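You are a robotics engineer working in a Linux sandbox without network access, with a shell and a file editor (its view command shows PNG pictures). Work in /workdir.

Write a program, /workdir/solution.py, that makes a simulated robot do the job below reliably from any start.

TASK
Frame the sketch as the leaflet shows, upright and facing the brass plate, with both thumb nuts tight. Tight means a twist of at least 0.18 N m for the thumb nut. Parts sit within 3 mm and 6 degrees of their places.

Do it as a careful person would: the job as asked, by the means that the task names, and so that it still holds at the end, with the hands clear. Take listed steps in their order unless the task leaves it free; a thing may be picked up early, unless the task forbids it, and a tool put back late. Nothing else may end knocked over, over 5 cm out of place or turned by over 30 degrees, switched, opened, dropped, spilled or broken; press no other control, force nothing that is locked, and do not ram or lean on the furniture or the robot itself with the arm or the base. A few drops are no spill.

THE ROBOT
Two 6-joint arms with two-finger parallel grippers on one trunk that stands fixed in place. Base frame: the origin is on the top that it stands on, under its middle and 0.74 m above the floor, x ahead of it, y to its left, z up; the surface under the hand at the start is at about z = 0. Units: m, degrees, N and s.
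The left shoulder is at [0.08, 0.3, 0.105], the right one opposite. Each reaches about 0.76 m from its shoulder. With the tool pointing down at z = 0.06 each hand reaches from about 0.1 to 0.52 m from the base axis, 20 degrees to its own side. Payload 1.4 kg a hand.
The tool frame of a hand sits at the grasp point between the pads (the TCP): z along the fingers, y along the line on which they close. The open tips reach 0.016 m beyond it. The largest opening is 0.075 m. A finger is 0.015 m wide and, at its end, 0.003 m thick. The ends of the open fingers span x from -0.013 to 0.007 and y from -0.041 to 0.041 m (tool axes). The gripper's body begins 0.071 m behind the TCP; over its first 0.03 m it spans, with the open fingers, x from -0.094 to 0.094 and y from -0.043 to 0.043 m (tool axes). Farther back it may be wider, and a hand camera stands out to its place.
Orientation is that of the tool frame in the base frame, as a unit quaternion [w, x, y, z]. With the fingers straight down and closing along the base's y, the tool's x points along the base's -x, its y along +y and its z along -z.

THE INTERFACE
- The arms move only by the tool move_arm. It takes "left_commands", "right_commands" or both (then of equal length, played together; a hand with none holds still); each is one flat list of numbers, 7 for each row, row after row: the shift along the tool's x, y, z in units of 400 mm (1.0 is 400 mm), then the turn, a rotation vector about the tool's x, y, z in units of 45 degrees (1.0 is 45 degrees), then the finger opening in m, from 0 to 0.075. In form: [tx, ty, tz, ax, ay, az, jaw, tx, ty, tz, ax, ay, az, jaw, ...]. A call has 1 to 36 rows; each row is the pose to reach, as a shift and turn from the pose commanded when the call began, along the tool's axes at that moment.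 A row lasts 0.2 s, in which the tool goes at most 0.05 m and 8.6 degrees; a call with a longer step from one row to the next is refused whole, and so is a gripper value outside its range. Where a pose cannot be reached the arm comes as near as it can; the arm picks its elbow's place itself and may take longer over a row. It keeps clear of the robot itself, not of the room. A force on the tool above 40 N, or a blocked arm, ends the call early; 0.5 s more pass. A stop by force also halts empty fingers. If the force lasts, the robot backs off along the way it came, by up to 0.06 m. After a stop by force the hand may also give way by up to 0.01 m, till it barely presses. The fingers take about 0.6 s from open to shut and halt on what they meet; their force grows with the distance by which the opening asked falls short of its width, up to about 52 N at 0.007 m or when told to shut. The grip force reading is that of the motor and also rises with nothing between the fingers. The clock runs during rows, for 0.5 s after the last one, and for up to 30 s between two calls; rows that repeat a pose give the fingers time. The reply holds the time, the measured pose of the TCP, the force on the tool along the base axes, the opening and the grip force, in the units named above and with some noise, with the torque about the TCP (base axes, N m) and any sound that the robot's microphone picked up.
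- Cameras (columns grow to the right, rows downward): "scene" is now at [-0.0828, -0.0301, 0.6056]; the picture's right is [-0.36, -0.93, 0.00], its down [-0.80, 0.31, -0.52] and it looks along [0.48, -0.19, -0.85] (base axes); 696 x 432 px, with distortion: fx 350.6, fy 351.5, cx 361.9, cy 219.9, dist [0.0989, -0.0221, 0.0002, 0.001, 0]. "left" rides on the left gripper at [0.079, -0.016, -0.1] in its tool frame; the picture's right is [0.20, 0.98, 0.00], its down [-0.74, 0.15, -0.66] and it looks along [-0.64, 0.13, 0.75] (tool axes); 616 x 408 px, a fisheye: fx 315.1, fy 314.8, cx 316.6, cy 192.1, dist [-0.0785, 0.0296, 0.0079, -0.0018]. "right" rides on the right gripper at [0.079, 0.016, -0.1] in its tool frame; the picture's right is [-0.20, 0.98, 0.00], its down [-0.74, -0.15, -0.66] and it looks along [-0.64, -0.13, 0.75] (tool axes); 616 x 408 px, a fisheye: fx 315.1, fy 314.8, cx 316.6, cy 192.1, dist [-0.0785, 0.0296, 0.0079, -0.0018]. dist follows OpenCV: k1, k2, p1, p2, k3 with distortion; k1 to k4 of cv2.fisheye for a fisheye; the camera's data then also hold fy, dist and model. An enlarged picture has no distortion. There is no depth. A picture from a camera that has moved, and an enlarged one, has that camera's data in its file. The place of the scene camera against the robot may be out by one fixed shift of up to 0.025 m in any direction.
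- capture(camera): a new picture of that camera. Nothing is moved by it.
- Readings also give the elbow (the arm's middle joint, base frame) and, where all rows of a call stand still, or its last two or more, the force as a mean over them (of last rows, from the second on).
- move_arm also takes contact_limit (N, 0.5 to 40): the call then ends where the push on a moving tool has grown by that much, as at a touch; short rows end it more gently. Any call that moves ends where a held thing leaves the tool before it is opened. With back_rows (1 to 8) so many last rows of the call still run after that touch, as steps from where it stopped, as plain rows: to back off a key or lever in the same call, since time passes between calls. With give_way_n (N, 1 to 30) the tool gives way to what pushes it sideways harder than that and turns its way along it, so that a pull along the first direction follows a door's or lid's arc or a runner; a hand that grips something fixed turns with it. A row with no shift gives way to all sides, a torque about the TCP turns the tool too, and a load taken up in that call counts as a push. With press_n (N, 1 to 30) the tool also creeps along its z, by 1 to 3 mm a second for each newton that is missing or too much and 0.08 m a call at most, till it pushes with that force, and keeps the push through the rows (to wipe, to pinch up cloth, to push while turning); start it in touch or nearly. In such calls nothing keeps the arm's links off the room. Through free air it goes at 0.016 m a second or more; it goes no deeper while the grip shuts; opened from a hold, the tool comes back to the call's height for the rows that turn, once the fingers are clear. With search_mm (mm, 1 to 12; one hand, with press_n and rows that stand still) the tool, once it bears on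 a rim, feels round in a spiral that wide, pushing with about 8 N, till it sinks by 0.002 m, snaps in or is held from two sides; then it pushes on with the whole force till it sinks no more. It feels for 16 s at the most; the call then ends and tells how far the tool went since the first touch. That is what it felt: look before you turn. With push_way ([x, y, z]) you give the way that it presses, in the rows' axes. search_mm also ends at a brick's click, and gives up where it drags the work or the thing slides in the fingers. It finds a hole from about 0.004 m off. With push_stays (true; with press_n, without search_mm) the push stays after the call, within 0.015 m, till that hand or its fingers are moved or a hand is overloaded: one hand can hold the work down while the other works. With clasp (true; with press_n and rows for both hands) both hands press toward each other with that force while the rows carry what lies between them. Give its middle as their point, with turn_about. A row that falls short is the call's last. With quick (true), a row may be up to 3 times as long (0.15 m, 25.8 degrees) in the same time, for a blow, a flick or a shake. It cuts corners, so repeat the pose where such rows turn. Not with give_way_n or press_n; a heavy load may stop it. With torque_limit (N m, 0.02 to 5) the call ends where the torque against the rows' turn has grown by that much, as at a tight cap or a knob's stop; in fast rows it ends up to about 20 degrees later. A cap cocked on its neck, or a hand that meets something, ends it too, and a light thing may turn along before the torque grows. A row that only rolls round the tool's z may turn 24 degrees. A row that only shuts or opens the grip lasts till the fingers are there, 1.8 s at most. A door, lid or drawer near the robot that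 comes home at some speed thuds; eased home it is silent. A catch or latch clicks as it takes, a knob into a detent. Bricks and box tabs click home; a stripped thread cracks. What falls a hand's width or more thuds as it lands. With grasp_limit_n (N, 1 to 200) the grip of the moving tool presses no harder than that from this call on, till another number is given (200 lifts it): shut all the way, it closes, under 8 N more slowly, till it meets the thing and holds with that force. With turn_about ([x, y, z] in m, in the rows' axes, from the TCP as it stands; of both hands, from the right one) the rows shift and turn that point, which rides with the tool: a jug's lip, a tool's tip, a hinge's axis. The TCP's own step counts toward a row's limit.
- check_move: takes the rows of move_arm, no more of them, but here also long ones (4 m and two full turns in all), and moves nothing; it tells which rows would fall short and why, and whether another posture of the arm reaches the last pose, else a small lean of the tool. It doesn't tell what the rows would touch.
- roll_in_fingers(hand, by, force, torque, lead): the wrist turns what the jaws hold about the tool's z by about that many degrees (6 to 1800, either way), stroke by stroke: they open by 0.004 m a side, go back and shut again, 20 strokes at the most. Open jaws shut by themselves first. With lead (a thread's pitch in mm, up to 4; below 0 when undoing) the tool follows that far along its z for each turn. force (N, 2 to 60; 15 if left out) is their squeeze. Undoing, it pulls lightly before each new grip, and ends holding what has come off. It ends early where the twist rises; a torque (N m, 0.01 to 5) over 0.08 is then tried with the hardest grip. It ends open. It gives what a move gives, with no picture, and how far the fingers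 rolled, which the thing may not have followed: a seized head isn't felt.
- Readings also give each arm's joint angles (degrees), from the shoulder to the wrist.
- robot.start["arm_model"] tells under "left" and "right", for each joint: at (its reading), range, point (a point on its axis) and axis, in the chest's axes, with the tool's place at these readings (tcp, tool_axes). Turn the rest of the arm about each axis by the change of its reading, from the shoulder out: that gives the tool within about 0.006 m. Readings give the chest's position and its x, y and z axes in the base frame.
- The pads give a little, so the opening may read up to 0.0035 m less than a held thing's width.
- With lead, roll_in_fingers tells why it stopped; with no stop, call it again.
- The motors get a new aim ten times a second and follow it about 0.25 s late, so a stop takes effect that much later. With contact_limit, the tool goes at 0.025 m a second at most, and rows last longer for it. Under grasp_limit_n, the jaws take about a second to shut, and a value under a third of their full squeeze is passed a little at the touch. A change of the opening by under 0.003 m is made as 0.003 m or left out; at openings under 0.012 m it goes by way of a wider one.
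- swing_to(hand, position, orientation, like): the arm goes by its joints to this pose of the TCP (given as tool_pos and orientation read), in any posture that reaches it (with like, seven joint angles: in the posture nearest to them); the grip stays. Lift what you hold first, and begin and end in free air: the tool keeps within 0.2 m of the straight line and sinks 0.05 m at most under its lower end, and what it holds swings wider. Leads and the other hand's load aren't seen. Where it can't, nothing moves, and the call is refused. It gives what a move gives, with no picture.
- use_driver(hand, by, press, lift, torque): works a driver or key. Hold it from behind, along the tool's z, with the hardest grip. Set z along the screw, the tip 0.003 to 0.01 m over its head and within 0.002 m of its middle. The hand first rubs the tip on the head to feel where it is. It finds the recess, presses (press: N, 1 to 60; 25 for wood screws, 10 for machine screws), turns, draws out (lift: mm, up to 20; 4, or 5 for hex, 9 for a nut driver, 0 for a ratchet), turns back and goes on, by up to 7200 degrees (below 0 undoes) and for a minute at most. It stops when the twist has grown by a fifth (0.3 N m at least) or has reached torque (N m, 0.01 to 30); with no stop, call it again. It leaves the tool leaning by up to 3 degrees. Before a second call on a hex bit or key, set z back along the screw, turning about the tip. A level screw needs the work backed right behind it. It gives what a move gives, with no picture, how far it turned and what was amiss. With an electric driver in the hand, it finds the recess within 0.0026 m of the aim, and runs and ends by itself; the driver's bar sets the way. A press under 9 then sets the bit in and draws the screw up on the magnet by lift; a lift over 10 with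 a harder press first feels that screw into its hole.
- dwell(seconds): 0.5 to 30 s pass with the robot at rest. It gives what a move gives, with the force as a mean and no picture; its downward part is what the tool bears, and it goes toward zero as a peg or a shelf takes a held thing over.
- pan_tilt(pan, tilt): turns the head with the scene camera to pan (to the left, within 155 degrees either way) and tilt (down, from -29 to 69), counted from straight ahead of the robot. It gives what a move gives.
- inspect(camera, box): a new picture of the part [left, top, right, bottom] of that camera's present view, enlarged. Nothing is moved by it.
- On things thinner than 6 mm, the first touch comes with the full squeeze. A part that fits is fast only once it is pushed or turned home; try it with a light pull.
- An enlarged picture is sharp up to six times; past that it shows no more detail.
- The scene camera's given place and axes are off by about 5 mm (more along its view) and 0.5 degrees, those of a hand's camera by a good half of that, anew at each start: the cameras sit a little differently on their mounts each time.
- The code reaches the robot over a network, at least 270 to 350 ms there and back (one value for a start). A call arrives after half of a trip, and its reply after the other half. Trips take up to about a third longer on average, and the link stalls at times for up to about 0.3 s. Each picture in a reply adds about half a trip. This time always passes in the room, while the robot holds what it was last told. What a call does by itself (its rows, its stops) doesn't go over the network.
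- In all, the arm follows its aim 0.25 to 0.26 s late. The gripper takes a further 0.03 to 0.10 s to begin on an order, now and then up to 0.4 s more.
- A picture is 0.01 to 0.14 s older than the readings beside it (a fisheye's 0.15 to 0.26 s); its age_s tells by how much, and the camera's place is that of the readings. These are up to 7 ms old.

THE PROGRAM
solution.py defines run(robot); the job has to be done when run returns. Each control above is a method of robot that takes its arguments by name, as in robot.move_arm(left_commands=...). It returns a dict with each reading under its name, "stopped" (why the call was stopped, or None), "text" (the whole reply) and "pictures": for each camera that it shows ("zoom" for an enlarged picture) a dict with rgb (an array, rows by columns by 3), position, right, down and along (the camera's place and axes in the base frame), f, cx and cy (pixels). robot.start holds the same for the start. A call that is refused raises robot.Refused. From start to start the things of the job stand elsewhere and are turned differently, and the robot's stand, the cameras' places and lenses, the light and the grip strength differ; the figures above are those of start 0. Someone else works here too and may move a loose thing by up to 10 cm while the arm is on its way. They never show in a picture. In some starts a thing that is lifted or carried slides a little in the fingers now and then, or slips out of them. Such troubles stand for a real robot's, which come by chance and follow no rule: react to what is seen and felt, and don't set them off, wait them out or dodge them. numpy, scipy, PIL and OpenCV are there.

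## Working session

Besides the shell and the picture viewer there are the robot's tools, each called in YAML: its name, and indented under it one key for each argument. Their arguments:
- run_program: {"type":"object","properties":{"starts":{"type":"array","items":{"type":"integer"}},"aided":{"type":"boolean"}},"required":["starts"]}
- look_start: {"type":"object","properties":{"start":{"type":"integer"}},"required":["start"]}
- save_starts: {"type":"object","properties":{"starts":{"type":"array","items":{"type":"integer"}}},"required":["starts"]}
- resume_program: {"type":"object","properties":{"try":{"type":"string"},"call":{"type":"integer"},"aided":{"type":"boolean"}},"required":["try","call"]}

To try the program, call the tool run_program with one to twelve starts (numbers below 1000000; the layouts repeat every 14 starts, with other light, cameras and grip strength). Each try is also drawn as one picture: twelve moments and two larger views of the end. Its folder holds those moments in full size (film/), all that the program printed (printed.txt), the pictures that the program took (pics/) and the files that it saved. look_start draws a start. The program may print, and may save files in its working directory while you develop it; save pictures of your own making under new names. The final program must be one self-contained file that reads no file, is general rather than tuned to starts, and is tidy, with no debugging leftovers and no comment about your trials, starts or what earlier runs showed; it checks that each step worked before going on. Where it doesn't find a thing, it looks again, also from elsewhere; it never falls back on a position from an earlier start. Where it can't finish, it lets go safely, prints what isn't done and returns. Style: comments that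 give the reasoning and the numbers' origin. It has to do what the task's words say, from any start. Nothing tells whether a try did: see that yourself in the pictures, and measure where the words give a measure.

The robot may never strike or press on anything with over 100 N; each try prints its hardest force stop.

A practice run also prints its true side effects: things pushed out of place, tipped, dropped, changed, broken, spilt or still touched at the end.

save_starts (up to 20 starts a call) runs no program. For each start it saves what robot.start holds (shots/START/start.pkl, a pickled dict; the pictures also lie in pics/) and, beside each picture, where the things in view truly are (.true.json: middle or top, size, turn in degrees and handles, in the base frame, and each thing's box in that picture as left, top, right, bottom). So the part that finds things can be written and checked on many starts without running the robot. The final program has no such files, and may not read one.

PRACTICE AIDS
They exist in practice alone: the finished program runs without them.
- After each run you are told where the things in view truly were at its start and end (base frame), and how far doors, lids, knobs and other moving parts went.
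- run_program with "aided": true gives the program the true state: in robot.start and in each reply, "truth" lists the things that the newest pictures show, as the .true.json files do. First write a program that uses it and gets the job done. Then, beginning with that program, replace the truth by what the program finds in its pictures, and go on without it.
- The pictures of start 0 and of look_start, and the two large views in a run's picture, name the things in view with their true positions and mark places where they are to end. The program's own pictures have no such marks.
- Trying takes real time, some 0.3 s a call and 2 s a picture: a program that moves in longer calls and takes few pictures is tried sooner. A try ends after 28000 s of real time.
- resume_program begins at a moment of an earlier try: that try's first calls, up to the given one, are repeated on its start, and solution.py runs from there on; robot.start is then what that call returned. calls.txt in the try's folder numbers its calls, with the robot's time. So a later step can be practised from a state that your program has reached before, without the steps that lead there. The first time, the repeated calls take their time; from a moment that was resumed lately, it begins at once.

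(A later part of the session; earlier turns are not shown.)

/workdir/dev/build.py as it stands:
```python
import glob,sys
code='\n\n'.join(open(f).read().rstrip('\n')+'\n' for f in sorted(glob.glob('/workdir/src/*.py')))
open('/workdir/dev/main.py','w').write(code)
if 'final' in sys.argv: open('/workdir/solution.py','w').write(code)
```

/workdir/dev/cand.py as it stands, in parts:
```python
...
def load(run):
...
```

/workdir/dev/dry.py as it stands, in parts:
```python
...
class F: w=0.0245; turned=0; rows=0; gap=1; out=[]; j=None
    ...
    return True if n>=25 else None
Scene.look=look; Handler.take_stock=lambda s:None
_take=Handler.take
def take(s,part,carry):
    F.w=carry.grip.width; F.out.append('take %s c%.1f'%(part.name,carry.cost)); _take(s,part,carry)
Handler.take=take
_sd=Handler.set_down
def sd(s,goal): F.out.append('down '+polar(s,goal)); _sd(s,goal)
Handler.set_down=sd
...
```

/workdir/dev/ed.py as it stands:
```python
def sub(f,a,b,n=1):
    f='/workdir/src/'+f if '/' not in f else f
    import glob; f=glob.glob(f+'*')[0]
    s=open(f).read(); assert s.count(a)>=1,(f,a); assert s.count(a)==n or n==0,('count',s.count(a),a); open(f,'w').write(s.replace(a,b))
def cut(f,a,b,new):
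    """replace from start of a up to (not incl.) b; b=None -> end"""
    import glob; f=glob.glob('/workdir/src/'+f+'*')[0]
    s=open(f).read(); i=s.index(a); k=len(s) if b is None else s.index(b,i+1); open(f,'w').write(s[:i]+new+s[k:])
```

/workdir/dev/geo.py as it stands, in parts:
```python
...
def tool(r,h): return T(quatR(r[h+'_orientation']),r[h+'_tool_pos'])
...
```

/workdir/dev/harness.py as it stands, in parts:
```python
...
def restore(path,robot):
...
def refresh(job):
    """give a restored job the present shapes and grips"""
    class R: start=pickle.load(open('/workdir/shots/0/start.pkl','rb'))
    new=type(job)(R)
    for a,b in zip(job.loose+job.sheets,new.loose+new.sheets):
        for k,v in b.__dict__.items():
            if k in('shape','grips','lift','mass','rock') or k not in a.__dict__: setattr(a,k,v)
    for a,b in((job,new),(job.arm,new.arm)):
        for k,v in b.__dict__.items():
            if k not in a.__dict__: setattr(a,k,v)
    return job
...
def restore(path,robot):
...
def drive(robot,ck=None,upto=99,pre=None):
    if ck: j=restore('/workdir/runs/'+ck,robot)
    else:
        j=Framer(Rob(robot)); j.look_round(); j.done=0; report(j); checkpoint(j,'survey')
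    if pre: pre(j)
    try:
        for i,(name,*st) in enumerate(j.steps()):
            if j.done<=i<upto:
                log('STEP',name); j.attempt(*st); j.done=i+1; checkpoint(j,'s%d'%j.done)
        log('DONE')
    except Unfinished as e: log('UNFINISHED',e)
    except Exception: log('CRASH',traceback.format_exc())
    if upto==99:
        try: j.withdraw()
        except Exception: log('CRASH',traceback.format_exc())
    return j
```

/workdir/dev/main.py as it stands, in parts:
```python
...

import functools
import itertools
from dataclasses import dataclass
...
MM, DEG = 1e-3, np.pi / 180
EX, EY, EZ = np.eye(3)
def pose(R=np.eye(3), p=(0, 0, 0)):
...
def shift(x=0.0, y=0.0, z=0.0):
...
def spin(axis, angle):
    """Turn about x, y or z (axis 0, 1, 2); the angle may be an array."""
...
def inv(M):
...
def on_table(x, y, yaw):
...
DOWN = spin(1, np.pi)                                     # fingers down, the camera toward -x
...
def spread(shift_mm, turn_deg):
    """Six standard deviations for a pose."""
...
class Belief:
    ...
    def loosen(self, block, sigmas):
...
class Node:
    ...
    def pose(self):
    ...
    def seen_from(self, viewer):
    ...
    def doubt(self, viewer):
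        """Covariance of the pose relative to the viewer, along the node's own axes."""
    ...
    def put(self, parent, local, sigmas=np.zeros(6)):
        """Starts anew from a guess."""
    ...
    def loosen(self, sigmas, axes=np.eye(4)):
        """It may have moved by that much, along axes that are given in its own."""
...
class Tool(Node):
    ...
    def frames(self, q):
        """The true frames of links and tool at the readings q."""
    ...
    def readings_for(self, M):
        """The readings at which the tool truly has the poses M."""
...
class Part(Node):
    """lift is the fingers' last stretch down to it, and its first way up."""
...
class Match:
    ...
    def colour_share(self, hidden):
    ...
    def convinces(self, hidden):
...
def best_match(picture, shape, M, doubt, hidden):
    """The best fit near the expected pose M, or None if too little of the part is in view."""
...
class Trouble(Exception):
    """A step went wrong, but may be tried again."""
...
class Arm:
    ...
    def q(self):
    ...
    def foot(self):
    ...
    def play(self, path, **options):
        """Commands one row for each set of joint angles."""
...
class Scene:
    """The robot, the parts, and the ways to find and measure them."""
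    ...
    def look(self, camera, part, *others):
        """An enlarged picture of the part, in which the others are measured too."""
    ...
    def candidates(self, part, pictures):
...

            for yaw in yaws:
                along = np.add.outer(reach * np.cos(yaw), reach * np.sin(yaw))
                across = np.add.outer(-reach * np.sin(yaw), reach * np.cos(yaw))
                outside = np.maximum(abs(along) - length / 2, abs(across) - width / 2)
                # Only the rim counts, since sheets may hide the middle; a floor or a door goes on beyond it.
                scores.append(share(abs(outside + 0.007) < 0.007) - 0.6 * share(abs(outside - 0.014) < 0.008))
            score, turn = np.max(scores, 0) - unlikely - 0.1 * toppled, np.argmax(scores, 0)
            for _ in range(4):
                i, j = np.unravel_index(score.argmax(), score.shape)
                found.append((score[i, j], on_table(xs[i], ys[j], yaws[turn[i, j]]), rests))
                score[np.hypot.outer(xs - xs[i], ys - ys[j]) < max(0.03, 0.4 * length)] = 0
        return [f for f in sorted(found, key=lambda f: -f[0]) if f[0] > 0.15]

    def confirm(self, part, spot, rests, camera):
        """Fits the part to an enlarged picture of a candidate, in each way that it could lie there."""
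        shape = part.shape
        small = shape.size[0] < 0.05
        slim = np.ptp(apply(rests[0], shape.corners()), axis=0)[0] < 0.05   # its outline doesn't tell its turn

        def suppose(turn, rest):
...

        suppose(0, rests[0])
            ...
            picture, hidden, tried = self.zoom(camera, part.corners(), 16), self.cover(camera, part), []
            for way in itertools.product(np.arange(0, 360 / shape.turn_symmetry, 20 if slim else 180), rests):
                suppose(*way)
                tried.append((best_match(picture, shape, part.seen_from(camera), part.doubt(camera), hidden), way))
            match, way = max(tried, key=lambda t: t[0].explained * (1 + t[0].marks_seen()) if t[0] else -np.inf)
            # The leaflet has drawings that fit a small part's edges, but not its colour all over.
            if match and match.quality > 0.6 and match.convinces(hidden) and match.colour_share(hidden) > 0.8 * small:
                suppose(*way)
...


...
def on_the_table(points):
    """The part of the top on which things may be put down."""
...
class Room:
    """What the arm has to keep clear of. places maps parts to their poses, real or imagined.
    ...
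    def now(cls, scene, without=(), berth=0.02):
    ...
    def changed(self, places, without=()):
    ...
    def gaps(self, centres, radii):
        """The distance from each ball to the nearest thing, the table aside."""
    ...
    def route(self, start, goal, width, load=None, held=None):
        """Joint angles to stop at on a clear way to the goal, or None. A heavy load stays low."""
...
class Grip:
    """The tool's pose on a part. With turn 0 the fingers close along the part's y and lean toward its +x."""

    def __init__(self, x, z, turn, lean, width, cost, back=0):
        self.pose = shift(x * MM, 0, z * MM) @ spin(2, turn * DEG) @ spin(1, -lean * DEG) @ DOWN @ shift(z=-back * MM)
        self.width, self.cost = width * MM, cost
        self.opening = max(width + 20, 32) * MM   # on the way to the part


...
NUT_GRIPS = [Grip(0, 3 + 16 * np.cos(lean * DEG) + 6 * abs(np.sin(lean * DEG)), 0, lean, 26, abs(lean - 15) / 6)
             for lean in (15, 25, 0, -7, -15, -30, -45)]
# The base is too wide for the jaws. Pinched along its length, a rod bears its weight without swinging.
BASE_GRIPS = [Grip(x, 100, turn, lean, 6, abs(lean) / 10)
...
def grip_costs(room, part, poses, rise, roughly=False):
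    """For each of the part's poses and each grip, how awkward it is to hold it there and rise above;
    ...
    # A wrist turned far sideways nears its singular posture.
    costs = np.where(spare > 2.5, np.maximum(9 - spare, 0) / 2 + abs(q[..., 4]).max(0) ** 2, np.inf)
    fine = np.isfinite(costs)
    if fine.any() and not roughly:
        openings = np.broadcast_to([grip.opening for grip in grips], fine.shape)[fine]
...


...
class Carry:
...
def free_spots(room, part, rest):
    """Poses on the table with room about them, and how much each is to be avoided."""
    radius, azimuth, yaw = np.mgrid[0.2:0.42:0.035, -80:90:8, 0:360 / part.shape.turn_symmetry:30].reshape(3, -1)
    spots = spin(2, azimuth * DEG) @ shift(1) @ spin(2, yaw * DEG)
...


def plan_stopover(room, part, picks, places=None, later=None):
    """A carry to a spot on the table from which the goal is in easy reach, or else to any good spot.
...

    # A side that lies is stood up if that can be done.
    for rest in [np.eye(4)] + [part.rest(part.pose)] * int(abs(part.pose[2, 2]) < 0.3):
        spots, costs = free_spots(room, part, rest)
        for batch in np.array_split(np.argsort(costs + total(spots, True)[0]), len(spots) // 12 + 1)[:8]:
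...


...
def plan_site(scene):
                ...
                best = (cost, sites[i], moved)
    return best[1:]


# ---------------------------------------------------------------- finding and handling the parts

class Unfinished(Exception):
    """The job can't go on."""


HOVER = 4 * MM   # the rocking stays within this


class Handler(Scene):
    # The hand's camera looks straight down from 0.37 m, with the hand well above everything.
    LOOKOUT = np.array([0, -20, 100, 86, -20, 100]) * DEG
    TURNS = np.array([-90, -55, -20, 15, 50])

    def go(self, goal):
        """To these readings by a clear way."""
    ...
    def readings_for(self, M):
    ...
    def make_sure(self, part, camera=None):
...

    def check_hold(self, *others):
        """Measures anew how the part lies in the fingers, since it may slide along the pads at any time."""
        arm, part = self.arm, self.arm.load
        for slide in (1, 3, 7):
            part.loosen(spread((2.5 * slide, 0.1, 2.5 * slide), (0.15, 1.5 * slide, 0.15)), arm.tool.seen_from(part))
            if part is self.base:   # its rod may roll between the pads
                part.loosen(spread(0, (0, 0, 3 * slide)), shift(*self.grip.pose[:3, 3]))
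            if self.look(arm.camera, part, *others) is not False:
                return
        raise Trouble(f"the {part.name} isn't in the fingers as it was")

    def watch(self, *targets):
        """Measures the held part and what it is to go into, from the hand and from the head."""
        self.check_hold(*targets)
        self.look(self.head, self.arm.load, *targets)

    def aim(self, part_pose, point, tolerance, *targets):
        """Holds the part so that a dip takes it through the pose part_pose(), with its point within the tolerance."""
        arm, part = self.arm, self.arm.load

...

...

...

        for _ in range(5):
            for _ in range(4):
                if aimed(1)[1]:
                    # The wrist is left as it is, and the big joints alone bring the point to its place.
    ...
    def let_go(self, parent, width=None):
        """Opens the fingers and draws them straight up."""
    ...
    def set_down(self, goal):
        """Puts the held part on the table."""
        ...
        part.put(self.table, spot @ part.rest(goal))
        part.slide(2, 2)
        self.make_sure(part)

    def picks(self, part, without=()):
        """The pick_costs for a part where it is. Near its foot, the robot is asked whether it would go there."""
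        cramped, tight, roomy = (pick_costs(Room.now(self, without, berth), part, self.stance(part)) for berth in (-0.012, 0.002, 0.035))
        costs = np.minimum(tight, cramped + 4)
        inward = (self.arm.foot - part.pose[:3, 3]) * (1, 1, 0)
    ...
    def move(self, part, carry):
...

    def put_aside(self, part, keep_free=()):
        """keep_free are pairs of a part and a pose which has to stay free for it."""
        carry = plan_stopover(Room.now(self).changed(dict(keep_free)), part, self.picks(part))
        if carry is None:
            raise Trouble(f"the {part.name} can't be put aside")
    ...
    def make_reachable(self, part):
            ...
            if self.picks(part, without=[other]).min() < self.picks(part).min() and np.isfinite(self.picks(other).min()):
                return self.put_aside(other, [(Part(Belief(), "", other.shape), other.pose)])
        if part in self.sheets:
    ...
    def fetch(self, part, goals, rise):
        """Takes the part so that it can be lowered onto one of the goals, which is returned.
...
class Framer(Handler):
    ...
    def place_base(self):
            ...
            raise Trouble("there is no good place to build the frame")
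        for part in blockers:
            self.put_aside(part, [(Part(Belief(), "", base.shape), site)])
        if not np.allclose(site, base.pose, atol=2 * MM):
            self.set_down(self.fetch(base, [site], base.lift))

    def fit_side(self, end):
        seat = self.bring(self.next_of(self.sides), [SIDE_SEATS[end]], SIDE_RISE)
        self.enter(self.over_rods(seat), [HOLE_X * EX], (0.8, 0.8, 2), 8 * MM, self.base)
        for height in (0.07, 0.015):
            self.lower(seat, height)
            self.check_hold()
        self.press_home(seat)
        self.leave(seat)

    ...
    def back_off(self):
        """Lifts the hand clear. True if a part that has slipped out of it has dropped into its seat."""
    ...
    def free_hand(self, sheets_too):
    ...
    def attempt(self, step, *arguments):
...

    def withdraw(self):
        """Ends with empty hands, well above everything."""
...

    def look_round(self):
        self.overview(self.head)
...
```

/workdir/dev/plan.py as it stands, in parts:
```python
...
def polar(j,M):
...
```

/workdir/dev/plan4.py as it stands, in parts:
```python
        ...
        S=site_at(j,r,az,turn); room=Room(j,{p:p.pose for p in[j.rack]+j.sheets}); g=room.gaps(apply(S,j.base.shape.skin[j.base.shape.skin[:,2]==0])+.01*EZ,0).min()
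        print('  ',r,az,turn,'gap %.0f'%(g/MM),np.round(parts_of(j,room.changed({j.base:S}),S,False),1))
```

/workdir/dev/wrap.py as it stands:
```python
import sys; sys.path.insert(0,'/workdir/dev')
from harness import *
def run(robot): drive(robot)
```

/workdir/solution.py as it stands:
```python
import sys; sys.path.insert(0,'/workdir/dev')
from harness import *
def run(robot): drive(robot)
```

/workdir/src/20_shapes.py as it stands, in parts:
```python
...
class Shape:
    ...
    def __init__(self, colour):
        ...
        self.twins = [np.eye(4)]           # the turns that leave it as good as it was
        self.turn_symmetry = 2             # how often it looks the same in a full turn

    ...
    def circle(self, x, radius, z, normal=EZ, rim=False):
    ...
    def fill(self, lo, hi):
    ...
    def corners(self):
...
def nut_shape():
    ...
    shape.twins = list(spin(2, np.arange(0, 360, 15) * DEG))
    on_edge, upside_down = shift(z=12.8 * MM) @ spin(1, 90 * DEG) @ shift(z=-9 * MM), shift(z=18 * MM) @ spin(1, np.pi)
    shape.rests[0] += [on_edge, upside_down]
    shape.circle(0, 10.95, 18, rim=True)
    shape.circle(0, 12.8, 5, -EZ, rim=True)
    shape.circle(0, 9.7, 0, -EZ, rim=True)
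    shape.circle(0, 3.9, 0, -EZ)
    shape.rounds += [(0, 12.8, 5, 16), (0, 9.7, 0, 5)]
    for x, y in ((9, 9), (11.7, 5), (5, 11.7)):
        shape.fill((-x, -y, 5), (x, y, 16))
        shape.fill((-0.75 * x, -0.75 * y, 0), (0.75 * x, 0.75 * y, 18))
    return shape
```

View /tmp/a.png

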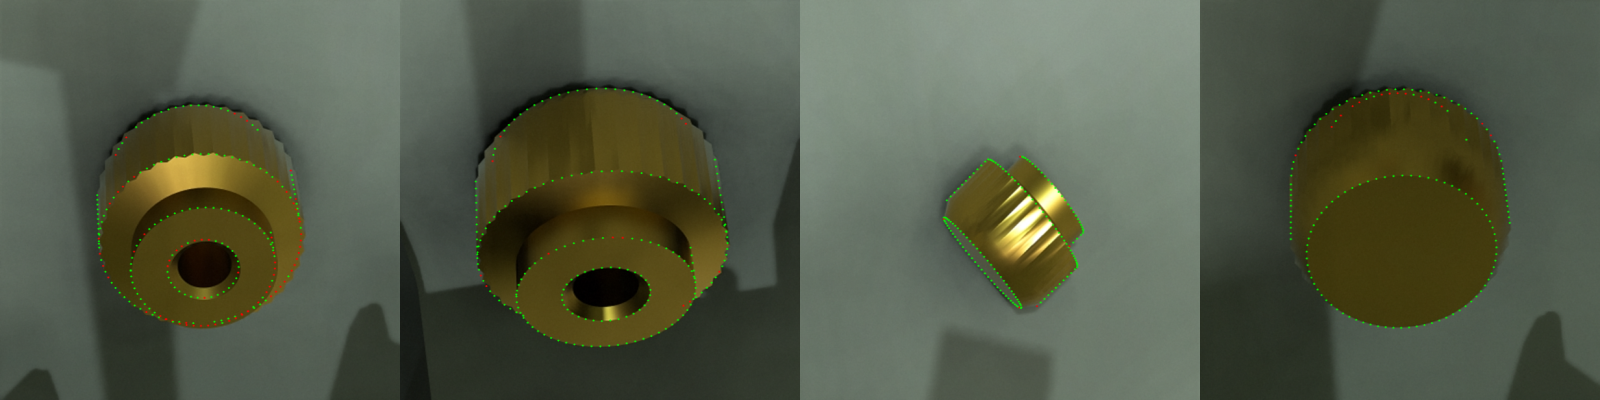

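```bash
cd /workdir && python - <<'E'
import sys; sys.path.insert(0,'dev')
from ed import *
sub('20','shape.circle(0, 10.95, 18, rim=True)','shape.circle(0, 11.1, 18, rim=True)')
sub('20','shape.circle(0, 12.8, 5, -EZ, rim=True)','shape.circle(0, 12.95, 5, -EZ, rim=True)')
sub('20','shape.circle(0, 9.7, 0, -EZ, rim=True)','shape.circle(0, 9.1, 0, -EZ, rim=True)')
sub('20','shape.circle(0, 3.9, 0, -EZ)','shape.circle(0, 4.5, 0, -EZ)')
sub('20','[(0, 12.8, 5, 16), (0, 9.7, 0, 5)]','[(0, 12.95, 5, 16), (0, 9.1, 0, 5)]')
sub('20','shift(z=12.8 * MM)','shift(z=13 * MM)')
sub('20','shape.fill((-0.75 * x, -0.75 * y, 0), (0.75 * x, 0.75 * y, 18))','shape.fill((-0.7 * x, -0.7 * y, 0), (0.7 * x, 0.7 * y, 18))')
sub('20','''        self.turn_symmetry = 2             # how often it looks the same in a full turn''','''        self.turn_symmetry = 2             # how often it looks the same in a full turn, when upright''')
sub('60','''            for way in itertools.product(np.arange(0, 360 / shape.turn_symmetry, 20 if slim else 180), rests):
                suppose(*way)
                tried.append((best_match(picture, shape, part.seen_from(camera), part.doubt(camera), hidden), way))
''','''            for rest in rests:
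                for turn in np.arange(0, 360 / shape.turn_symmetry ** round(abs(rest[2, 2])), 20 if slim else 180):
                    suppose(turn, rest)
                    tried.append((best_match(picture, shape, part.seen_from(camera), part.doubt(camera), hidden), (turn, rest)))
''')
sub('60','''            if match and match.quality > 0.6 and match.convinces(hidden) and match.colour_share(hidden) > 0.8 * small:''',
'''            if match and match.quality > 0.6 and match.convinces(hidden) and match.colour_share(hidden) > 0.7 * small:''')
sub('70','''             for lean in (15, 25, 0, -7, -15, -30, -45)]
''','''             for lean in (15, 25, 0, -7, -15, -30)]
# A dropped nut may lie on its edge or upside down. Near the table the hand can lean by 47 degrees toward its
# camera and by 43 the other way, so one carry by the fingertips turns the nut over by a quarter.
NUT_GRIPS += [Grip(0, z, 0, lean, 26, 8, back=12) for z, lean in ((11.5, 47), (11.5, -43), (7, 137), (7, -133))]
NUT_GRIPS += [Grip(0, z, 0, way + lean, 26, 8, back=8) for z, way in ((10.5, 90), (10.5, -90), (7, 180)) for lean in (-15, 15)]
''')
sub('70','''    costs = np.where(spare > 2.5, np.maximum(9 - spare, 0) / 2 + abs(q[..., 4]).max(0) ** 2, np.inf)
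''','''    costs = np.where(spare > 2.5, np.maximum(9 - spare, 0) / 2 + abs(q[..., 4]).max(0) ** 2, np.inf)
    costs[abs(hands[..., 2, 1]) > 0.1] = np.inf   # the fingers have to close on a level line
''')
sub('70','0:360 / part.shape.turn_symmetry:30]','0:360:30]')
sub('70','''    # A side that lies is stood up if that can be done.
    for rest in [np.eye(4)] + [part.rest(part.pose)] * int(abs(part.pose[2, 2]) < 0.3):
''','''    # What has toppled is stood up if that can be done.
    for rest in itertools.chain(*part.shape.rests):
''')
sub('70','''    return best[1:]
''','''    return best[1:]


def plan_haul(scene, site, picks):
    """A carry of the base that has a clear way, the base's poses on that way, and the sides that have to
    make way for it. None if no one grip suits both ends."""
    base, room = scene.base, Room.now(scene, without=[scene.base], berth=0)
    costs = picks[0] + grip_costs(room, base, site, base.lift)
    for without in ([], scene.sides[:1], scene.sides[1:], scene.sides):
        for i in np.argsort(costs)[:min(np.isfinite(costs).sum(), 4)]:
            grip = base.grips[i]
            start, goal = room.arm.tool.readings_for(shift(z=base.lift) @ np.array([base.pose, site]) @ grip.pose)
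            way = room.changed({}, without).route(start, goal, grip.width, base, inv(grip.pose))
            if way is not None:
                path = np.vstack([np.linspace(a, b, 8) for a, b in zip([start, *way], way)])
                return Carry(costs[i], np.eye(4), grip, site), room.arm.tool.frames(path)[:, 6] @ inv(grip.pose), without
    return None
''')
cut('80','''    def put_aside(self''','''        if carry is None:''','''    def put_aside(self, part, shape, poses):
        """Puts the part where it leaves room for that shape at those poses."""
        kept_free = {Part(Belief(), "", shape): shift(z=-M[2, 3]) @ M for M in poses}
        carry = plan_stopover(Room.now(self).changed(kept_free), part, self.picks(part))
''')
sub('80','self.put_aside(other, [(Part(Belief(), "", other.shape), other.pose)])','self.put_aside(other, other.shape, [other.pose])')
sub('80','''        part.slide(2, 2)
        self.make_sure(part)
''','''        part.slide(2, 2)
        if part in self.nuts:   # it is quick to tip over
            self.confirm(part, shift(*spot[:2, 3]), part.shape.rests[0], arm.camera)
            if not part.found:
                raise Trouble("the thumb nut has rolled away")
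        self.make_sure(part)
''')
sub('80','''        for _ in range(4):
            room = Room.now(self)
            # The fingers''','''        for _ in range(5):
            room = Room.now(self)
            # The fingers''')
cut('80','''    def check_hold(self''','''    def watch(self''','''    def check_hold(self, *others):
        """Measures anew how the part lies in the fingers, since it may slide along the pads at any time."""
        arm, part, grip = self.arm, self.arm.load, self.grip
        # It can swing about the line on which the fingers close, and the base about the rod that it hangs by.
        pivot, axis = (shift(*grip.pose[:3, 3]), 2) if part is self.base else (grip.pose, 1)
        for slide in (1, 3):
            part.loosen(spread((2.5 * slide, 0.1, 2.5 * slide), (0.15, 1.5 * slide, 0.15)), arm.tool.seen_from(part))
            part.loosen(spread(0, 3 * slide * EZ * (axis == 2)), pivot)
            if self.look(arm.camera, part, *others) is not False:
                return
        for angle in [*sorted(range(-120, 121, 15), key=abs), 0]:
            part.put(arm.tool, inv(grip.pose) @ pivot @ spin(axis, angle * DEG) @ inv(pivot), spread(1, 1))
            part.loosen(spread((8, 0, 8), 0), arm.tool.seen_from(part))
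            part.loosen(spread(0, 6 * np.eye(3)[axis]), pivot)
            if self.look(arm.camera, part):
                break
        raise Trouble(f"the {part.name} isn't in the fingers as it was")

''')
cut('90','''        for part in blockers:
            self.put_aside(part, [(Part''','''    def fit_side(self''','''        for part in blockers:
            self.put_aside(part, base.shape, [site])
        if np.allclose(site, base.pose, atol=2 * MM):
            return
        haul = plan_haul(self, site, self.picks(base))
        if haul is None:
            return self.set_down(self.fetch(base, [site], base.lift))
        carry, way, blockers = haul
        for side in blockers:
            self.put_aside(side, base.shape, way)
        self.move(base, carry)

''')
E
python dev/build.py; python dev/m2.py | cut -c1-130; sed -n 1,12p dev/cand.py; cat dev/n4.py | head -30
```

```text
041_start4 423 cf down best 2 0:e51/q0.59 1:e78/q0.63 2:e197/q0.87 1:e74/q0.69 yaw 260 c0.96 2.4s
041_start4 707 down best 2 0:e256/q0.63 1:e330/q0.58 2:e937/q0.80 1:e315/q0.61 yaw 320 c0.82 3.1s
041_start4 769 down best 2 0:e94/q0.65 1:e130/q0.64 2:e268/q0.89 1:e104/q0.65 yaw 300 c0.95 2.7s
041_start4 773 down best 2 0:e215/q0.55 1:e370/q0.60 2:e971/q0.82 1:e364/q0.63 yaw 60 c0.96 3.6s
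041_start4 775 down best 2 0:e469/q0.63 1:e501/q0.57 2:e1224/q0.86 1:e309/q0.56 yaw 0 c0.97 3.6s
041_start4 835 down best 2 0:e90/q0.64 1:e145/q0.67 2:e277/q0.91 1:e94/q0.64 yaw 320 c0.95 2.6s
041_start4 989 cf edge best 1 0:e27/q0.46 1:e217/q0.94 2:e48/q0.49 1:e63/q0.53 yaw 160 c0.79 2.6s
041_start4 1074 cf edge best 1 0:e138/q0.52 1:e530/q0.94 2:e245/q0.56 1:e227/q0.60 yaw 180 c0.95 3.3s
041_start4 423 cf up best 2 0:e51/q0.59 1:e78/q0.63 2:e197/q0.87 1:e74/q0.69 yaw 260 c0.96 2.3s
041_start4 397 up hand best 0 0:e806/q0.87 1:e380/q0.55 2:e260/q0.51 1:e322/q0.59 yaw 0 c1.00 3.4s
042_start6 19 cf up best 0 0:e136/q0.86 1:e98/q0.62 2:e59/q0.54 1:e73/q0.64 yaw 280 c1.00 2.5s
042_start6 20 cf up best 0 0:e184/q0.87 1:e39/q0.52 2:e-12/q0.38 1:e23/q0.46 yaw 200 c1.00 2.5s
042_start6 398 up hand best 0 0:e801/q0.89 1:e388/q0.57 2:e180/q0.48 1:e293/q0.58 yaw 0 c1.00 3.4s
042_start9 17 cf up best 0 0:e159/q0.81 1:e94/q0.57 2:e34/q0.46 1:e68/q0.57 yaw 280 c1.00 2.5s
041_start3 21 cf up best 0 0:e125/q0.85 1:e77/q0.60 2:e55/q0.54 1:e71/q0.65 yaw 260 c1.00 2.4s
041_start3 837 cf up best 0 0:e122/q0.84 1:e84/q0.68 2:e62/q0.55 1:e72/q0.58 yaw 120 c1.00 2.5s
041_start3 642 up hand best 0 0:e765/q0.84 1:e462/q0.59 2:e402/q0.57 1:e344/q0.59 yaw 0 c1.00 3.4s
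import sys,glob,json,pickle; sys.path.insert(0,'/workdir/dev')
from harness import *
main.log=lambda *a:None
RUNS={k:(f'028_start{k}' if k in(0,4,5,8) else f'029_start{k}') for k in range(14)}
def load(run):
    class R: start=None; Refused=Exception
    return restore(glob.glob(f'/workdir/runs/{run}/ck_*survey.pkl')[0],R)
def overviews(j,run):
    files=[f for f in sorted(glob.glob(f'/workdir/runs/{run}/pics/*.png')) if 'zoom' not in f and '/00' not in f[-16:-8].replace('/005','').replace('/006','').replace('/007','').replace('/008','').replace('/009','').replace('/004','')]
    rows=[]
    for f in files:
        d=json.load(open(f[:-4]+'.json')); d['rgb']=cv2.imread(f)[:,:,::-1].copy(); rows.append((f,d))
from dry import *
import cand
for k,r in((5,'035_start5'),(10,'035_start10')):
    j=load(r); j.set_bounds(); run(j,k)
```

```bash
cd /workdir && python - <<'E'
import sys; sys.path.insert(0,'dev')
from ed import *
sub('60','''                for turn in np.arange(0, 360 / shape.turn_symmetry ** round(abs(rest[2, 2])), 20 if slim else 180):
''','''                period = 360 / shape.turn_symmetry if abs(rest[2, 2]) > 0.5 else 360
                for turn in np.arange(0, period, 20 if slim else 180):
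''')
sub('/workdir/dev/dry.py','''Scene.look=look;''','''Scene.confirm=lambda *a:True
Scene.look=look;''')
sub('/workdir/dev/dry.py','''F.out.append('down '+polar(s,goal))''','''F.out.append('down '+polar(s,goal)+' up%.0f'%goal[2,2])''')
sub('/workdir/dev/dry.py','''F.out.append('take %s c%.1f'%(part.name,carry.cost))''','''F.out.append('take %s c%.1f l%.0f'%(part.name,carry.cost,np.arctan2(carry.grip.pose[0,2],-carry.grip.pose[2,2])/DEG))''')
E
python dev/build.py; cat > dev/n5.py <<'E'
from dry import *
class R: start=None; Refused=Exception
rng=np.random.default_rng(int(sys.argv[1]))
for n in range(8):
    j=restore('/workdir/runs/041_start4/ck_703_s9.pkl',R); F.j=j; nut=[n for n in j.nuts if n.parent is j.table][0]
    while True:
        r,az=rng.uniform(.14,.42),rng.uniform(-70,70)*DEG; p=j.arm.foot[:2]+r*np.array([np.cos(az),np.sin(az)])
        if Room.now(j,[nut],0).gaps(np.array([[*p,.01]]),0)[0]>.02 and on_the_table(p): break
    k=1+n%2; nut.put(j.table,on_table(*p,rng.uniform(0,6.3))@nut.shape.rests[0][k],spread(1,1)); F.out=[]; F.vis={}; t=time.time()
    print(k,polar(j,nut.pose),'gap %.0f'%(Room.now(j,[nut],0).gaps(np.array([[*p,.01]]),0)[0]/MM),end=': ')
    try: j.attempt(j.start_nut,1)
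    except Unfinished as e: F.out=F.out[:6]+['UNFINISHED']
    print(', '.join(F.out).replace('thumb ',''),'%.0fs'%(time.time()-t),flush=True)
E
export OMP_NUM_THREADS=1; cd dev; (python n5.py 0 > /tmp/o1 2>&1 & python n5.py 1 > /tmp/o2 2>&1; wait; cat /tmp/o1 /tmp/o2)
```

```text
Still running in the background as job /tmp/bash_jobs.1000/e36a607d767c (pid 8469).
```

```bash
cat /tmp/o1 /tmp/o2; kill -- -$(cat /tmp/bash_jobs.1000/e36a607d767c/pid)
```

```text
1 r312 az-33 turn48 gap 44: take nut c22.2 l105, down r270 az-46 turn268 up0, take nut c12.5 l47 8s
2 r145 az44 turn106 gap 58: take nut c35.7 l165, down r305 az32 turn120 up-1, take nut c33.4 l-133, down r305 az32 turn180 up-1, take nut c33.4 l-133, down r305 az32 turn180 up-1, UNFINISHED 285s
1 r319 az32 turn165 gap 111: take nut c10.2 l-43 2s
2 r402 az44 turn137 gap 115: take nut c33.9 l-133, down r305 az32 turn180 up-1, take nut c33.4 l-133, down r305 az32 turn180 up-1, take nut c33.4 l-133, down r305 az32 turn180 up-1, UNFINISHED 284s
1 r335 az-45 turn357 gap 119: take nut c22.1 l105, down r270 az-46 turn268 up0, take nut c12.5 l47 8s
1 r379 az-12 turn210 gap 36: TROUBLE the nut is out of reach, TROUBLE the nut is out of reach, TROUBLE the nut is out of reach, TROUBLE the nut is out of reach, TROUBLE the nut is out of reach, TROUBLE the nut is out of reach, UNFINISHED 86s
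2 r148 az35 turn339 gap 74: take nut c35.6 l165, down r305 az32 turn120 up-1, take nut c33.4 l-133, down r305 az32 turn180 up-1, take nut c33.4 l-133, down r305 az32 turn180 up-1, UNFINISHED 284s
1 r229 az38 turn71 gap 30: TROUBLE the nut is out of reach, TROUBLE the nut is out of reach, TROUBLE the nut is out of reach, TROUBLE the nut is out of reach, TROUBLE the nut is out of reach, TROUBLE the nut is out of reach, UNFINISHED 81s
```

```bash
cd /workdir && python - <<'E'
import sys; sys.path.insert(0,'dev')
from ed import *
cut('70','''NUT_GRIPS += [Grip(0, z, 0, lean, 26, 8, back=12)''','''# The base is too wide''','''NUT_GRIPS += [Grip(0, z, 180 * (lean < 0), lean, 26, 8, back=12) for z, lean in ((11.5, 47), (11.5, -43), (7, 137), (7, -133))]
# These only take it to where there is room for that: by its knurl, or by its two faces.
NUT_GRIPS += [Grip(0, 7 if abs(lean) > 135 else 10.5, 180 * (lean < 0), lean, 26, 8, back=8) for lean in (65, 105, 165, -75, -105, -165)]
NUT_GRIPS += [Grip(0, 9, 0, 90, 18, 8, back=8, roll=roll) for roll in (90, -90)]
''')
sub('70','''    def __init__(self, x, z, turn, lean, width, cost, back=0):
        self.pose = shift(x * MM, 0, z * MM) @ spin(2, turn * DEG) @ spin(1, -lean * DEG) @ DOWN @ shift(z=-back * MM)
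''','''    def __init__(self, x, z, turn, lean, width, cost, back=0, roll=0):
        self.pose = (shift(x * MM, 0, z * MM) @ spin(2, turn * DEG) @ spin(1, -lean * DEG) @ DOWN
                     @ shift(z=-back * MM) @ spin(2, roll * DEG))
''')
E
python dev/build.py; export OMP_NUM_THREADS=1; cd dev; (timeout 400 python n5.py 0 > /tmp/o1 2>&1 & timeout 400 python n5.py 1 > /tmp/o2 2>&1; wait; cat /tmp/o1 /tmp/o2 | cut -c1-250)
```

```text
1 r312 az-33 turn48 gap 44: take nut c20.5 l90, down r240 az-74 turn122 up0, take nut c10.8 l43 8s
2 r145 az44 turn106 gap 58: take nut c26.3 l133, down r235 az-70 turn268 up0, take nut c12.4 l47 7s
1 r319 az32 turn165 gap 111: take nut c10.2 l43 2s
2 r402 az44 turn137 gap 115: take nut c26.2 l133, down r235 az-50 turn92 up0, take nut c13.4 l65 12s
1 r335 az-45 turn357 gap 119: take nut c19.6 l90, down r310 az-47 turn239 up0, take nut c10.7 l43 7s
2 r258 az-66 turn291 gap 139: take nut c24.3 l133, down r235 az-70 turn268 up0, take nut c12.4 l47 7s
1 r336 az21 turn201 gap 80: take nut c10.2 l43 2s
2 r415 az26 turn29 gap 31: take nut c25.2 l133, down r235 az-70 turn268 up0, take nut c12.4 l47 8s
1 r379 az-12 turn210 gap 36: take nut c22.2 l90, down r310 az-47 turn239 up0, take nut c10.7 l43 8s
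2 r148 az35 turn339 gap 74: take nut c26.3 l133, down r235 az-70 turn268 up0, take nut c12.4 l47 7s
1 r229 az38 turn71 gap 30: take nut c21.9 l90, down r310 az23 turn121 up0, take nut c12.6 l65 12s
2 r267 az-51 turn17 gap 96: take nut c24.4 l133, down r235 az-58 turn92 up0, take nut c12.5 l65 11s
1 r192 az-31 turn302 gap 52: take nut c12.4 l65 6s
2 r218 az-48 turn218 gap 78: take nut c24.6 l133, down r235 az-70 turn268 up0, take nut c12.4 l47 9s
1 r283 az-52 turn277 gap 114: take nut c12.5 l65 2s
2 r357 az16 turn135 gap 59: take nut c24.9 l133, down r235 az-58 turn92 up0, take nut c12.5 l65 12s
```

```bash
cd /workdir && cat > solution.py <<'E'
import sys; sys.path.insert(0,'/workdir/dev')
from harness import *
def pre(j):
    for n in j.nuts:
        if n.parent is j.table: n.parent=None
def run(robot): drive(robot,'041_start4/ck_703_s9.pkl',pre=pre)
E
```

```text
(no output)
```

resume_program:
  try: "041_start4"
  call: 703

```text
start 4: the program ran to its end; ended at 1746 s after 203 calls; force stops 0; side effects: none; picture: runs/045_start4/film.png
truly, at the start (base frame, m): frame base middle [0.195, -0.215, 0.073], turned -91.0 degrees; frame side middle [0.004, -0.403, 0.051], turned -155.0 degrees; frame side middle [0.42, -0.218, 0.051], turned -141.0 degrees; ball and cone sketch middle [0.368, -0.342, 0.053], turned -89.0 degrees; window mount middle [0.328, -0.343, 0.053], turned -89.0 degrees; acrylic pane middle [0.288, -0.343, 0.053], turned -89.0 degrees; top rail middle [0.319, -0.024, 0.007], turned -65.0 degrees; thumb nut middle [0.282, -0.489, 0.009], turned 106.0 degrees; manikin thigh middle [0.351, 0.325, 0.05], turned -90.0 degrees; manikin chest middle [0.351, 0.21, 0.05], turned -90.0 degrees; manikin shin middle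 [0.288, 0.325, 0.05], turned -90.0 degrees; sheet rack middle [0.325, -0.343, 0.012], turned -89.0 degrees; manikin forearm middle [0.281, 0.247, 0.052], turned -90.0 degrees; peg board middle [0.283, 0.25, 0.021], turned -90.0 degrees; manikin forearm middle [0.281, 0.177, 0.052], turned -90.0 degrees; framing leaflet middle [0.589, -0.28, 0.133], turned -90.0 degrees
truly, at the end (base frame, m): frame base middle [0.166, -0.028, 0.073], turned -93.0 degrees; frame side middle [0.162, -0.104, 0.067], turned -94.0 degrees; frame side middle [0.171, 0.048, 0.067], turned 87.0 degrees; ball and cone sketch middle [0.177, -0.028, 0.068], turned -93.0 degrees; window mount middle [0.166, -0.027, 0.068], turned -93.0 degrees; acrylic pane middle [0.155, -0.027, 0.068], turned -93.0 degrees; top rail middle [0.166, -0.029, 0.125], turned -94.0 degrees; thumb nut middle [0.161, -0.107, 0.141], turned -96.0 degrees; thumb nut middle [0.171, 0.051, 0.141], turned 130.0 degrees; manikin thigh middle [0.351, 0.325, 0.05], turned -90.0 degrees; manikin chest middle [0.351, 0.21, 0.05], turned -90.0 degrees; manikin shin middle [0.288, 0.325, 0.05], turned -90.0 degrees; manikin forearm middle [0.281, 0.247, 0.052], turned -90.0 degrees; peg board middle [0.283, 0.25, 0.021], turned -90.0 degrees; manikin forearm middle [0.281, 0.177, 0.052], turned -90.0 degrees; manikin upper arm middle [0.213, 0.213, 0.033], turned -90.0 degrees
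```

```bash
cd /workdir && dev/ll STEP | grep -v "turned\|settled\| nut True" | head -50
```

```text
[703 399s] STEP second thumb nut
[716 409s]   confirm scene thumb nut False [ 356. -436.    0.] [ 0.  0. 45.] rests 3 
[716 409s]   confirm scene thumb nut False [ 356. -436.    0.] [ 0.  0. 45.] rests 3 
[718 414s] asked thumb nut 0 0 5.314941665475765
[718 421s] plan inf [ 0.  0. 20.] [  0. 165.   0.] (np.float64(35.55844417129881), '[-2.1  0.  -0.7] [ 0. 15.  0.]', '[ 260.1 -517.9   18. ] [145.6 105.8  -0. ]')
[721 425s] down [-0.4  2.5 -0.4] [-0.5 -0.3 -0.1]
[723 427s] width 0.0245 52.8
[728 433s] on spot [ 0.9  2.  -0.2] [-0.5  0.1 -0.2]
[736 440s] asked thumb nut 4 4 4.4422240167255955
[736 446s] plan inf [ 0.  0. 20.] [  0. 165.   0.] (np.float64(24.02542415798997), '[-8.8  0.  -1.2] [ 71.8  -0.  165.1]', '[ 179.8 -491.    13. ] [-26.6  87.1  26.6]')
[740 450s] down [-3.5  0.6 -0.7] [-0.  -0.6  0.2]
[742 451s] width 0.0247 51.7
[748 460s] on spot [-4.8 -2.5 -0.3] [ 0.4  0.1 -0.5]
[754 466s] asked thumb nut 2 2 4.3316499030437905
[754 472s] plan 12.529499656064612 [-7.3  0.  13.9] [  0. 115.   0.] (np.float64(20.10440219689874), '[-8.  0.  9.] [69.3 69.3 69.3]', '[ 122.4 -521.5   13. ] [-37.5  84.2  37.5]')
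[758 476s] down [-1.5 -2.6 -2. ] [ 0.4 -0.5  0.3]
[760 478s] width 0.0243 52.2
[774 500s]   watched [ 0.33  0.84 -2.55] [ 0.3  0.8 -2.5] [0.8 0.1 0.2] [0.14 0.21 0.25 0.32 0.29 0.57]
[774 500s] before [0.21 1.93 1.42]
[775 502s] dipped [ 0.6  -0.53 -4.37] [ 0.6 -0.5 -4.4] [1.4 0.3 0.2]
[777 504s]   seen [ 0.5  -0.89 -4.75] [ 0.5 -0.9 -4.7] [1.  0.3 0.3]
[780 507s] nut on [ 79.2   0.3 137.4] [-0.1  0.2 -0. ]
[780 507s] CHECKPOINT s10
[780 507s] STEP tightening it
[782 508s] stroke 170
[905 659s] seated [True, True] [ 0.2  0.4 -0. ] [-0.2  0.1 -0.2]
[905 659s] CHECKPOINT s11
[905 659s] DONE
```

```bash
cd /workdir && cp dev/wrap.py solution.py && python - <<'E'
import sys; sys.path.insert(0,'dev')
from ed import *
cut('90','''    def withdraw(self):''','''    def look_round(self):''','''    def lay_down(self):
        """The last resort: lowers the held part until it touches something, and lets it go there."""
        arm = self.arm
        drop = arm.load.corners()[:, 2].min() + 3 * MM
        path = arm.tool.readings_for(np.array([shift(z=-z) @ arm.tool.pose for z in np.linspace(0, drop, 30)]))
        with contextlib.suppress(Stopped):
            arm.play(path, contact_limit=10)
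        self.let_go(self.table)

    def withdraw(self):
        """Ends with empty hands, well above everything."""
        for self.setbacks in range(5):
            try:
                if self.arm.load is not None and self.setbacks > 2:
                    self.lay_down()
                elif self.arm.load is not None or self.setbacks:
                    self.back_off()
                self.free_hand(sheets_too=True)
                return self.go(self.LOOKOUT)
            except Trouble as trouble:
                print(trouble)

''')
sub('00','import functools\n','import contextlib\nimport functools\n')
E
python dev/build.py; timeout 560 dev/dryall | cut -c1-520
```

```text
0 [side c7.4 l0, down r305 az-24 turn330 up1, base c1.6 l0, down r290 az54 turn204 up1] [side c0.9 l28] [side c1.7 l0, down r270 az-48 turn210 up1, side c0.6 l-35] [sketch c1.7 l-28] [mount c1.7 l-28] [pane c0.2 l-28] [rail c2.5 l-20] [nut c2.6 l15 v31] [stroke 135] [nut c2.7 l15 v0] [stroke 155] rows 4118 24s
1 [] [side c1.0 l28] [side c3.0 l7, down r270 az0 turn270 up1, side c0.6 l0] [sketch c2.6 l-35] [mount c2.5 l-35] [pane c1.0 l-35] [rail c3.0 l-10] [nut c2.6 l15 v10] [stroke 170] [nut c4.6 l25 v2] [stroke 170] rows 3655 17s
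2 [] in.py", line 1923, in bring
    best = norm((goals - self.fetch(part, goals, rise)).reshape(-1, 16)).argmin()
                         ~~~~~~~~~~^^^^^^^^^^^^^^^^^^^
  File "/workdir/dev/main.py", line 1899, in fetch
    self.make_reachable(part)
    ~~~~~~~~~~~~~~~~~~~^^^^^^
  File "/workdir/dev/main.py", line 1869, in make_reachable
    self.go(self.LOOKOUT - 30 * DEG * np.eye(6)[0])
    ~~~~~~~^^^^^^^^^^^^^^^^^^^^^^^^^^^^^^^^^^^^^^^^
  File "/workdir/dev/main.py", line 1591, in go
    arm.find_aim()
    ~~~~~~~~~~~~^^
  File "/workdir/dev/main.py", line 949, in find_aim
    for _ in range(2 * self.lost):
                       ^^^^^^^^^
AttributeError: 'Arm' object has no attribute 'lost'

3 [base c5.1 l0, down r290 az72 turn168 up1] [side c1.0 l28] [side c2.7 l-0, down r270 az-56 turn180 up1, side c0.0 l-28] [sketch c5.0 l-21] [mount c3.3 l-21] [pane c1.0 l-21] [rail c1.9 l-10] [nut c2.6 l15] [stroke 150] [nut c2.6 l15 v0] [stroke 170] rows 3863 22s
4 [base c1.6 l0, down r290 az66 turn204 up1] [side c2.7 l0, down r270 az24 turn330 up1, side c0.9 l28] [side c5.3 l14, down r270 az-64 turn270 up1, side c1.9 l-28] [sketch c4.7 l-21] [mount c4.4 l-21] [pane c3.5 l-21] [rail c0.9 l-10] [nut c2.6 l15 v19] [stroke 155] [nut c2.6 l15 v0] [stroke 170] rows 4189 24s
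5 [rail c5.3 l-10, down r235 az-48 turn270 up1, base c3.0 l-0, down r305 az66 turn156 up1] [side c2.3 l-0, down r270 az-0 turn60 up1, side c1.0 l28] [side c1.8 l0, down r270 az0 turn240 up1, side c0.4 l-28 v27] [sketch c1.7 l-28] [mount c1.7 l-28] [pane c0.2 l-28] [rail c0.9 l-10] [nut c4.1 l25] [stroke 140] [nut c12.7 l0, down r270 az-56 turn360 up1, nut c2.6 l15 v12] [stroke 170] rows 4379 30s
6 [rail c5.0 l-20, down r270 az-48 turn240 up1, base c3.9 l0, down r290 az60 turn204 up1] [side c1.3 l28] [side c1.7 l-35] [sketch c1.8 l-28] [mount c1.7 l-28] [pane c0.2 l-28] [rail c1.4 l-20] [nut c4.2 l25 v0] [stroke 130] [nut c3.8 l15 v0] [stroke 150] rows 4087 18s
7 [base c1.0 l0, down r305 az72 turn204 up1] [side c0.8 l28] [side c0.2 l-28] [sketch c1.6 l-28] [mount c1.6 l-28] [pane c0.1 l-28] [rail c5.1 l-40] [nut c2.6 l15 v0] [stroke 155] [nut c3.6 l15 v0] [stroke 170] rows 3817 23s
8 [base c1.7 l-0, down r275 az66 turn156 up1] [side c0.8 l28] [side c1.6 l-0, down r305 az-16 turn180 up1, side c0.5 l-35 v28] [sketch c1.7 l-28] [mount c1.7 l-28] [pane c0.2 l-28] [rail c2.9 l-30] [nut c2.6 l15] [stroke 170] [nut c2.6 l15 v0] [stroke 170] rows 3832 20s
9 [side c2.6 l0, down r340 az-32 turn330 up1, base c4.4 l0, down r305 az66 turn168 up1] [side c2.4 l-0, down r270 az-48 turn60 up1, side c1.0 l28] [side c1.1 l0, down r305 az-40 turn210 up1, side c0.1 l-28] [sketch c3.9 l-28] [mount c2.5 l-28] [pane c0.4 l-28] [rail c0.9 l10] [nut c2.6 l15] [stroke 130] [nut c2.6 l15 v4] [stroke 170] rows 4253 30s
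10 [] [side c1.6 l28] [side c7.6 l-0, down r270 az-56 turn270 up1, side c0.8 l0] [sketch c4.0 l-28] [mount c2.7 l-28] [pane c0.9 l-28] [rail c1.4 l20] [nut c2.8 l15 v16] [stroke 140] [nut c2.8 l15 v0] [stroke 170] rows 3823 20s
11 [rail c4.6 l10, down r270 az72 turn330 up1, base c1.5 l0, down r290 az42 turn204 up1] [side c1.8 l-28, down r270 az-24 turn270 up1, side c1.1 l28] [side c0.3 l-28] [sketch c1.8 l-28] [mount c1.8 l-28] [pane c0.3 l-28] [rail c0.9 l10] [nut c2.5 l15] [stroke 170] [nut c2.6 l15 v15] [stroke 170] rows 4053 27s
12 [side c1.8 l28, down r270 az-56 turn0 up1, base c1.5 l0, down r260 az54 turn216 up1] [side c0.9 l28] [side c3.6 l-21, down r270 az-56 turn270 up1, side c1.6 l0] [sketch c2.0 l-28] [mount c1.9 l-28] [pane c0.4 l-28] [rail c1.1 l-10] [nut c2.6 l15 v8] [stroke 170] [nut c2.8 l15 v0] [stroke 170] rows 3997 15s
13 [base c1.6 l0, down r290 az60 turn204 up1] [side c0.9 l28] [side c1.5 l0, down r305 az-16 turn210 up1, side c0.5 l-28] [sketch c1.8 l-28] [mount c1.8 l-28] [pane c0.3 l-28] [rail c1.0 l-10] [nut c2.6 l15 v23] [stroke 160] [nut c2.6 l15 v0] [stroke 170] rows 3765 14s
```

```bash
cd /workdir && sed -i 's/for a,b in((job,new),(job.arm,new.arm)):/for a,b in((job,new),(job.arm,new.arm),(job.idle_arm,new.arm)):/' dev/harness.py
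```

```text
(no output)
```

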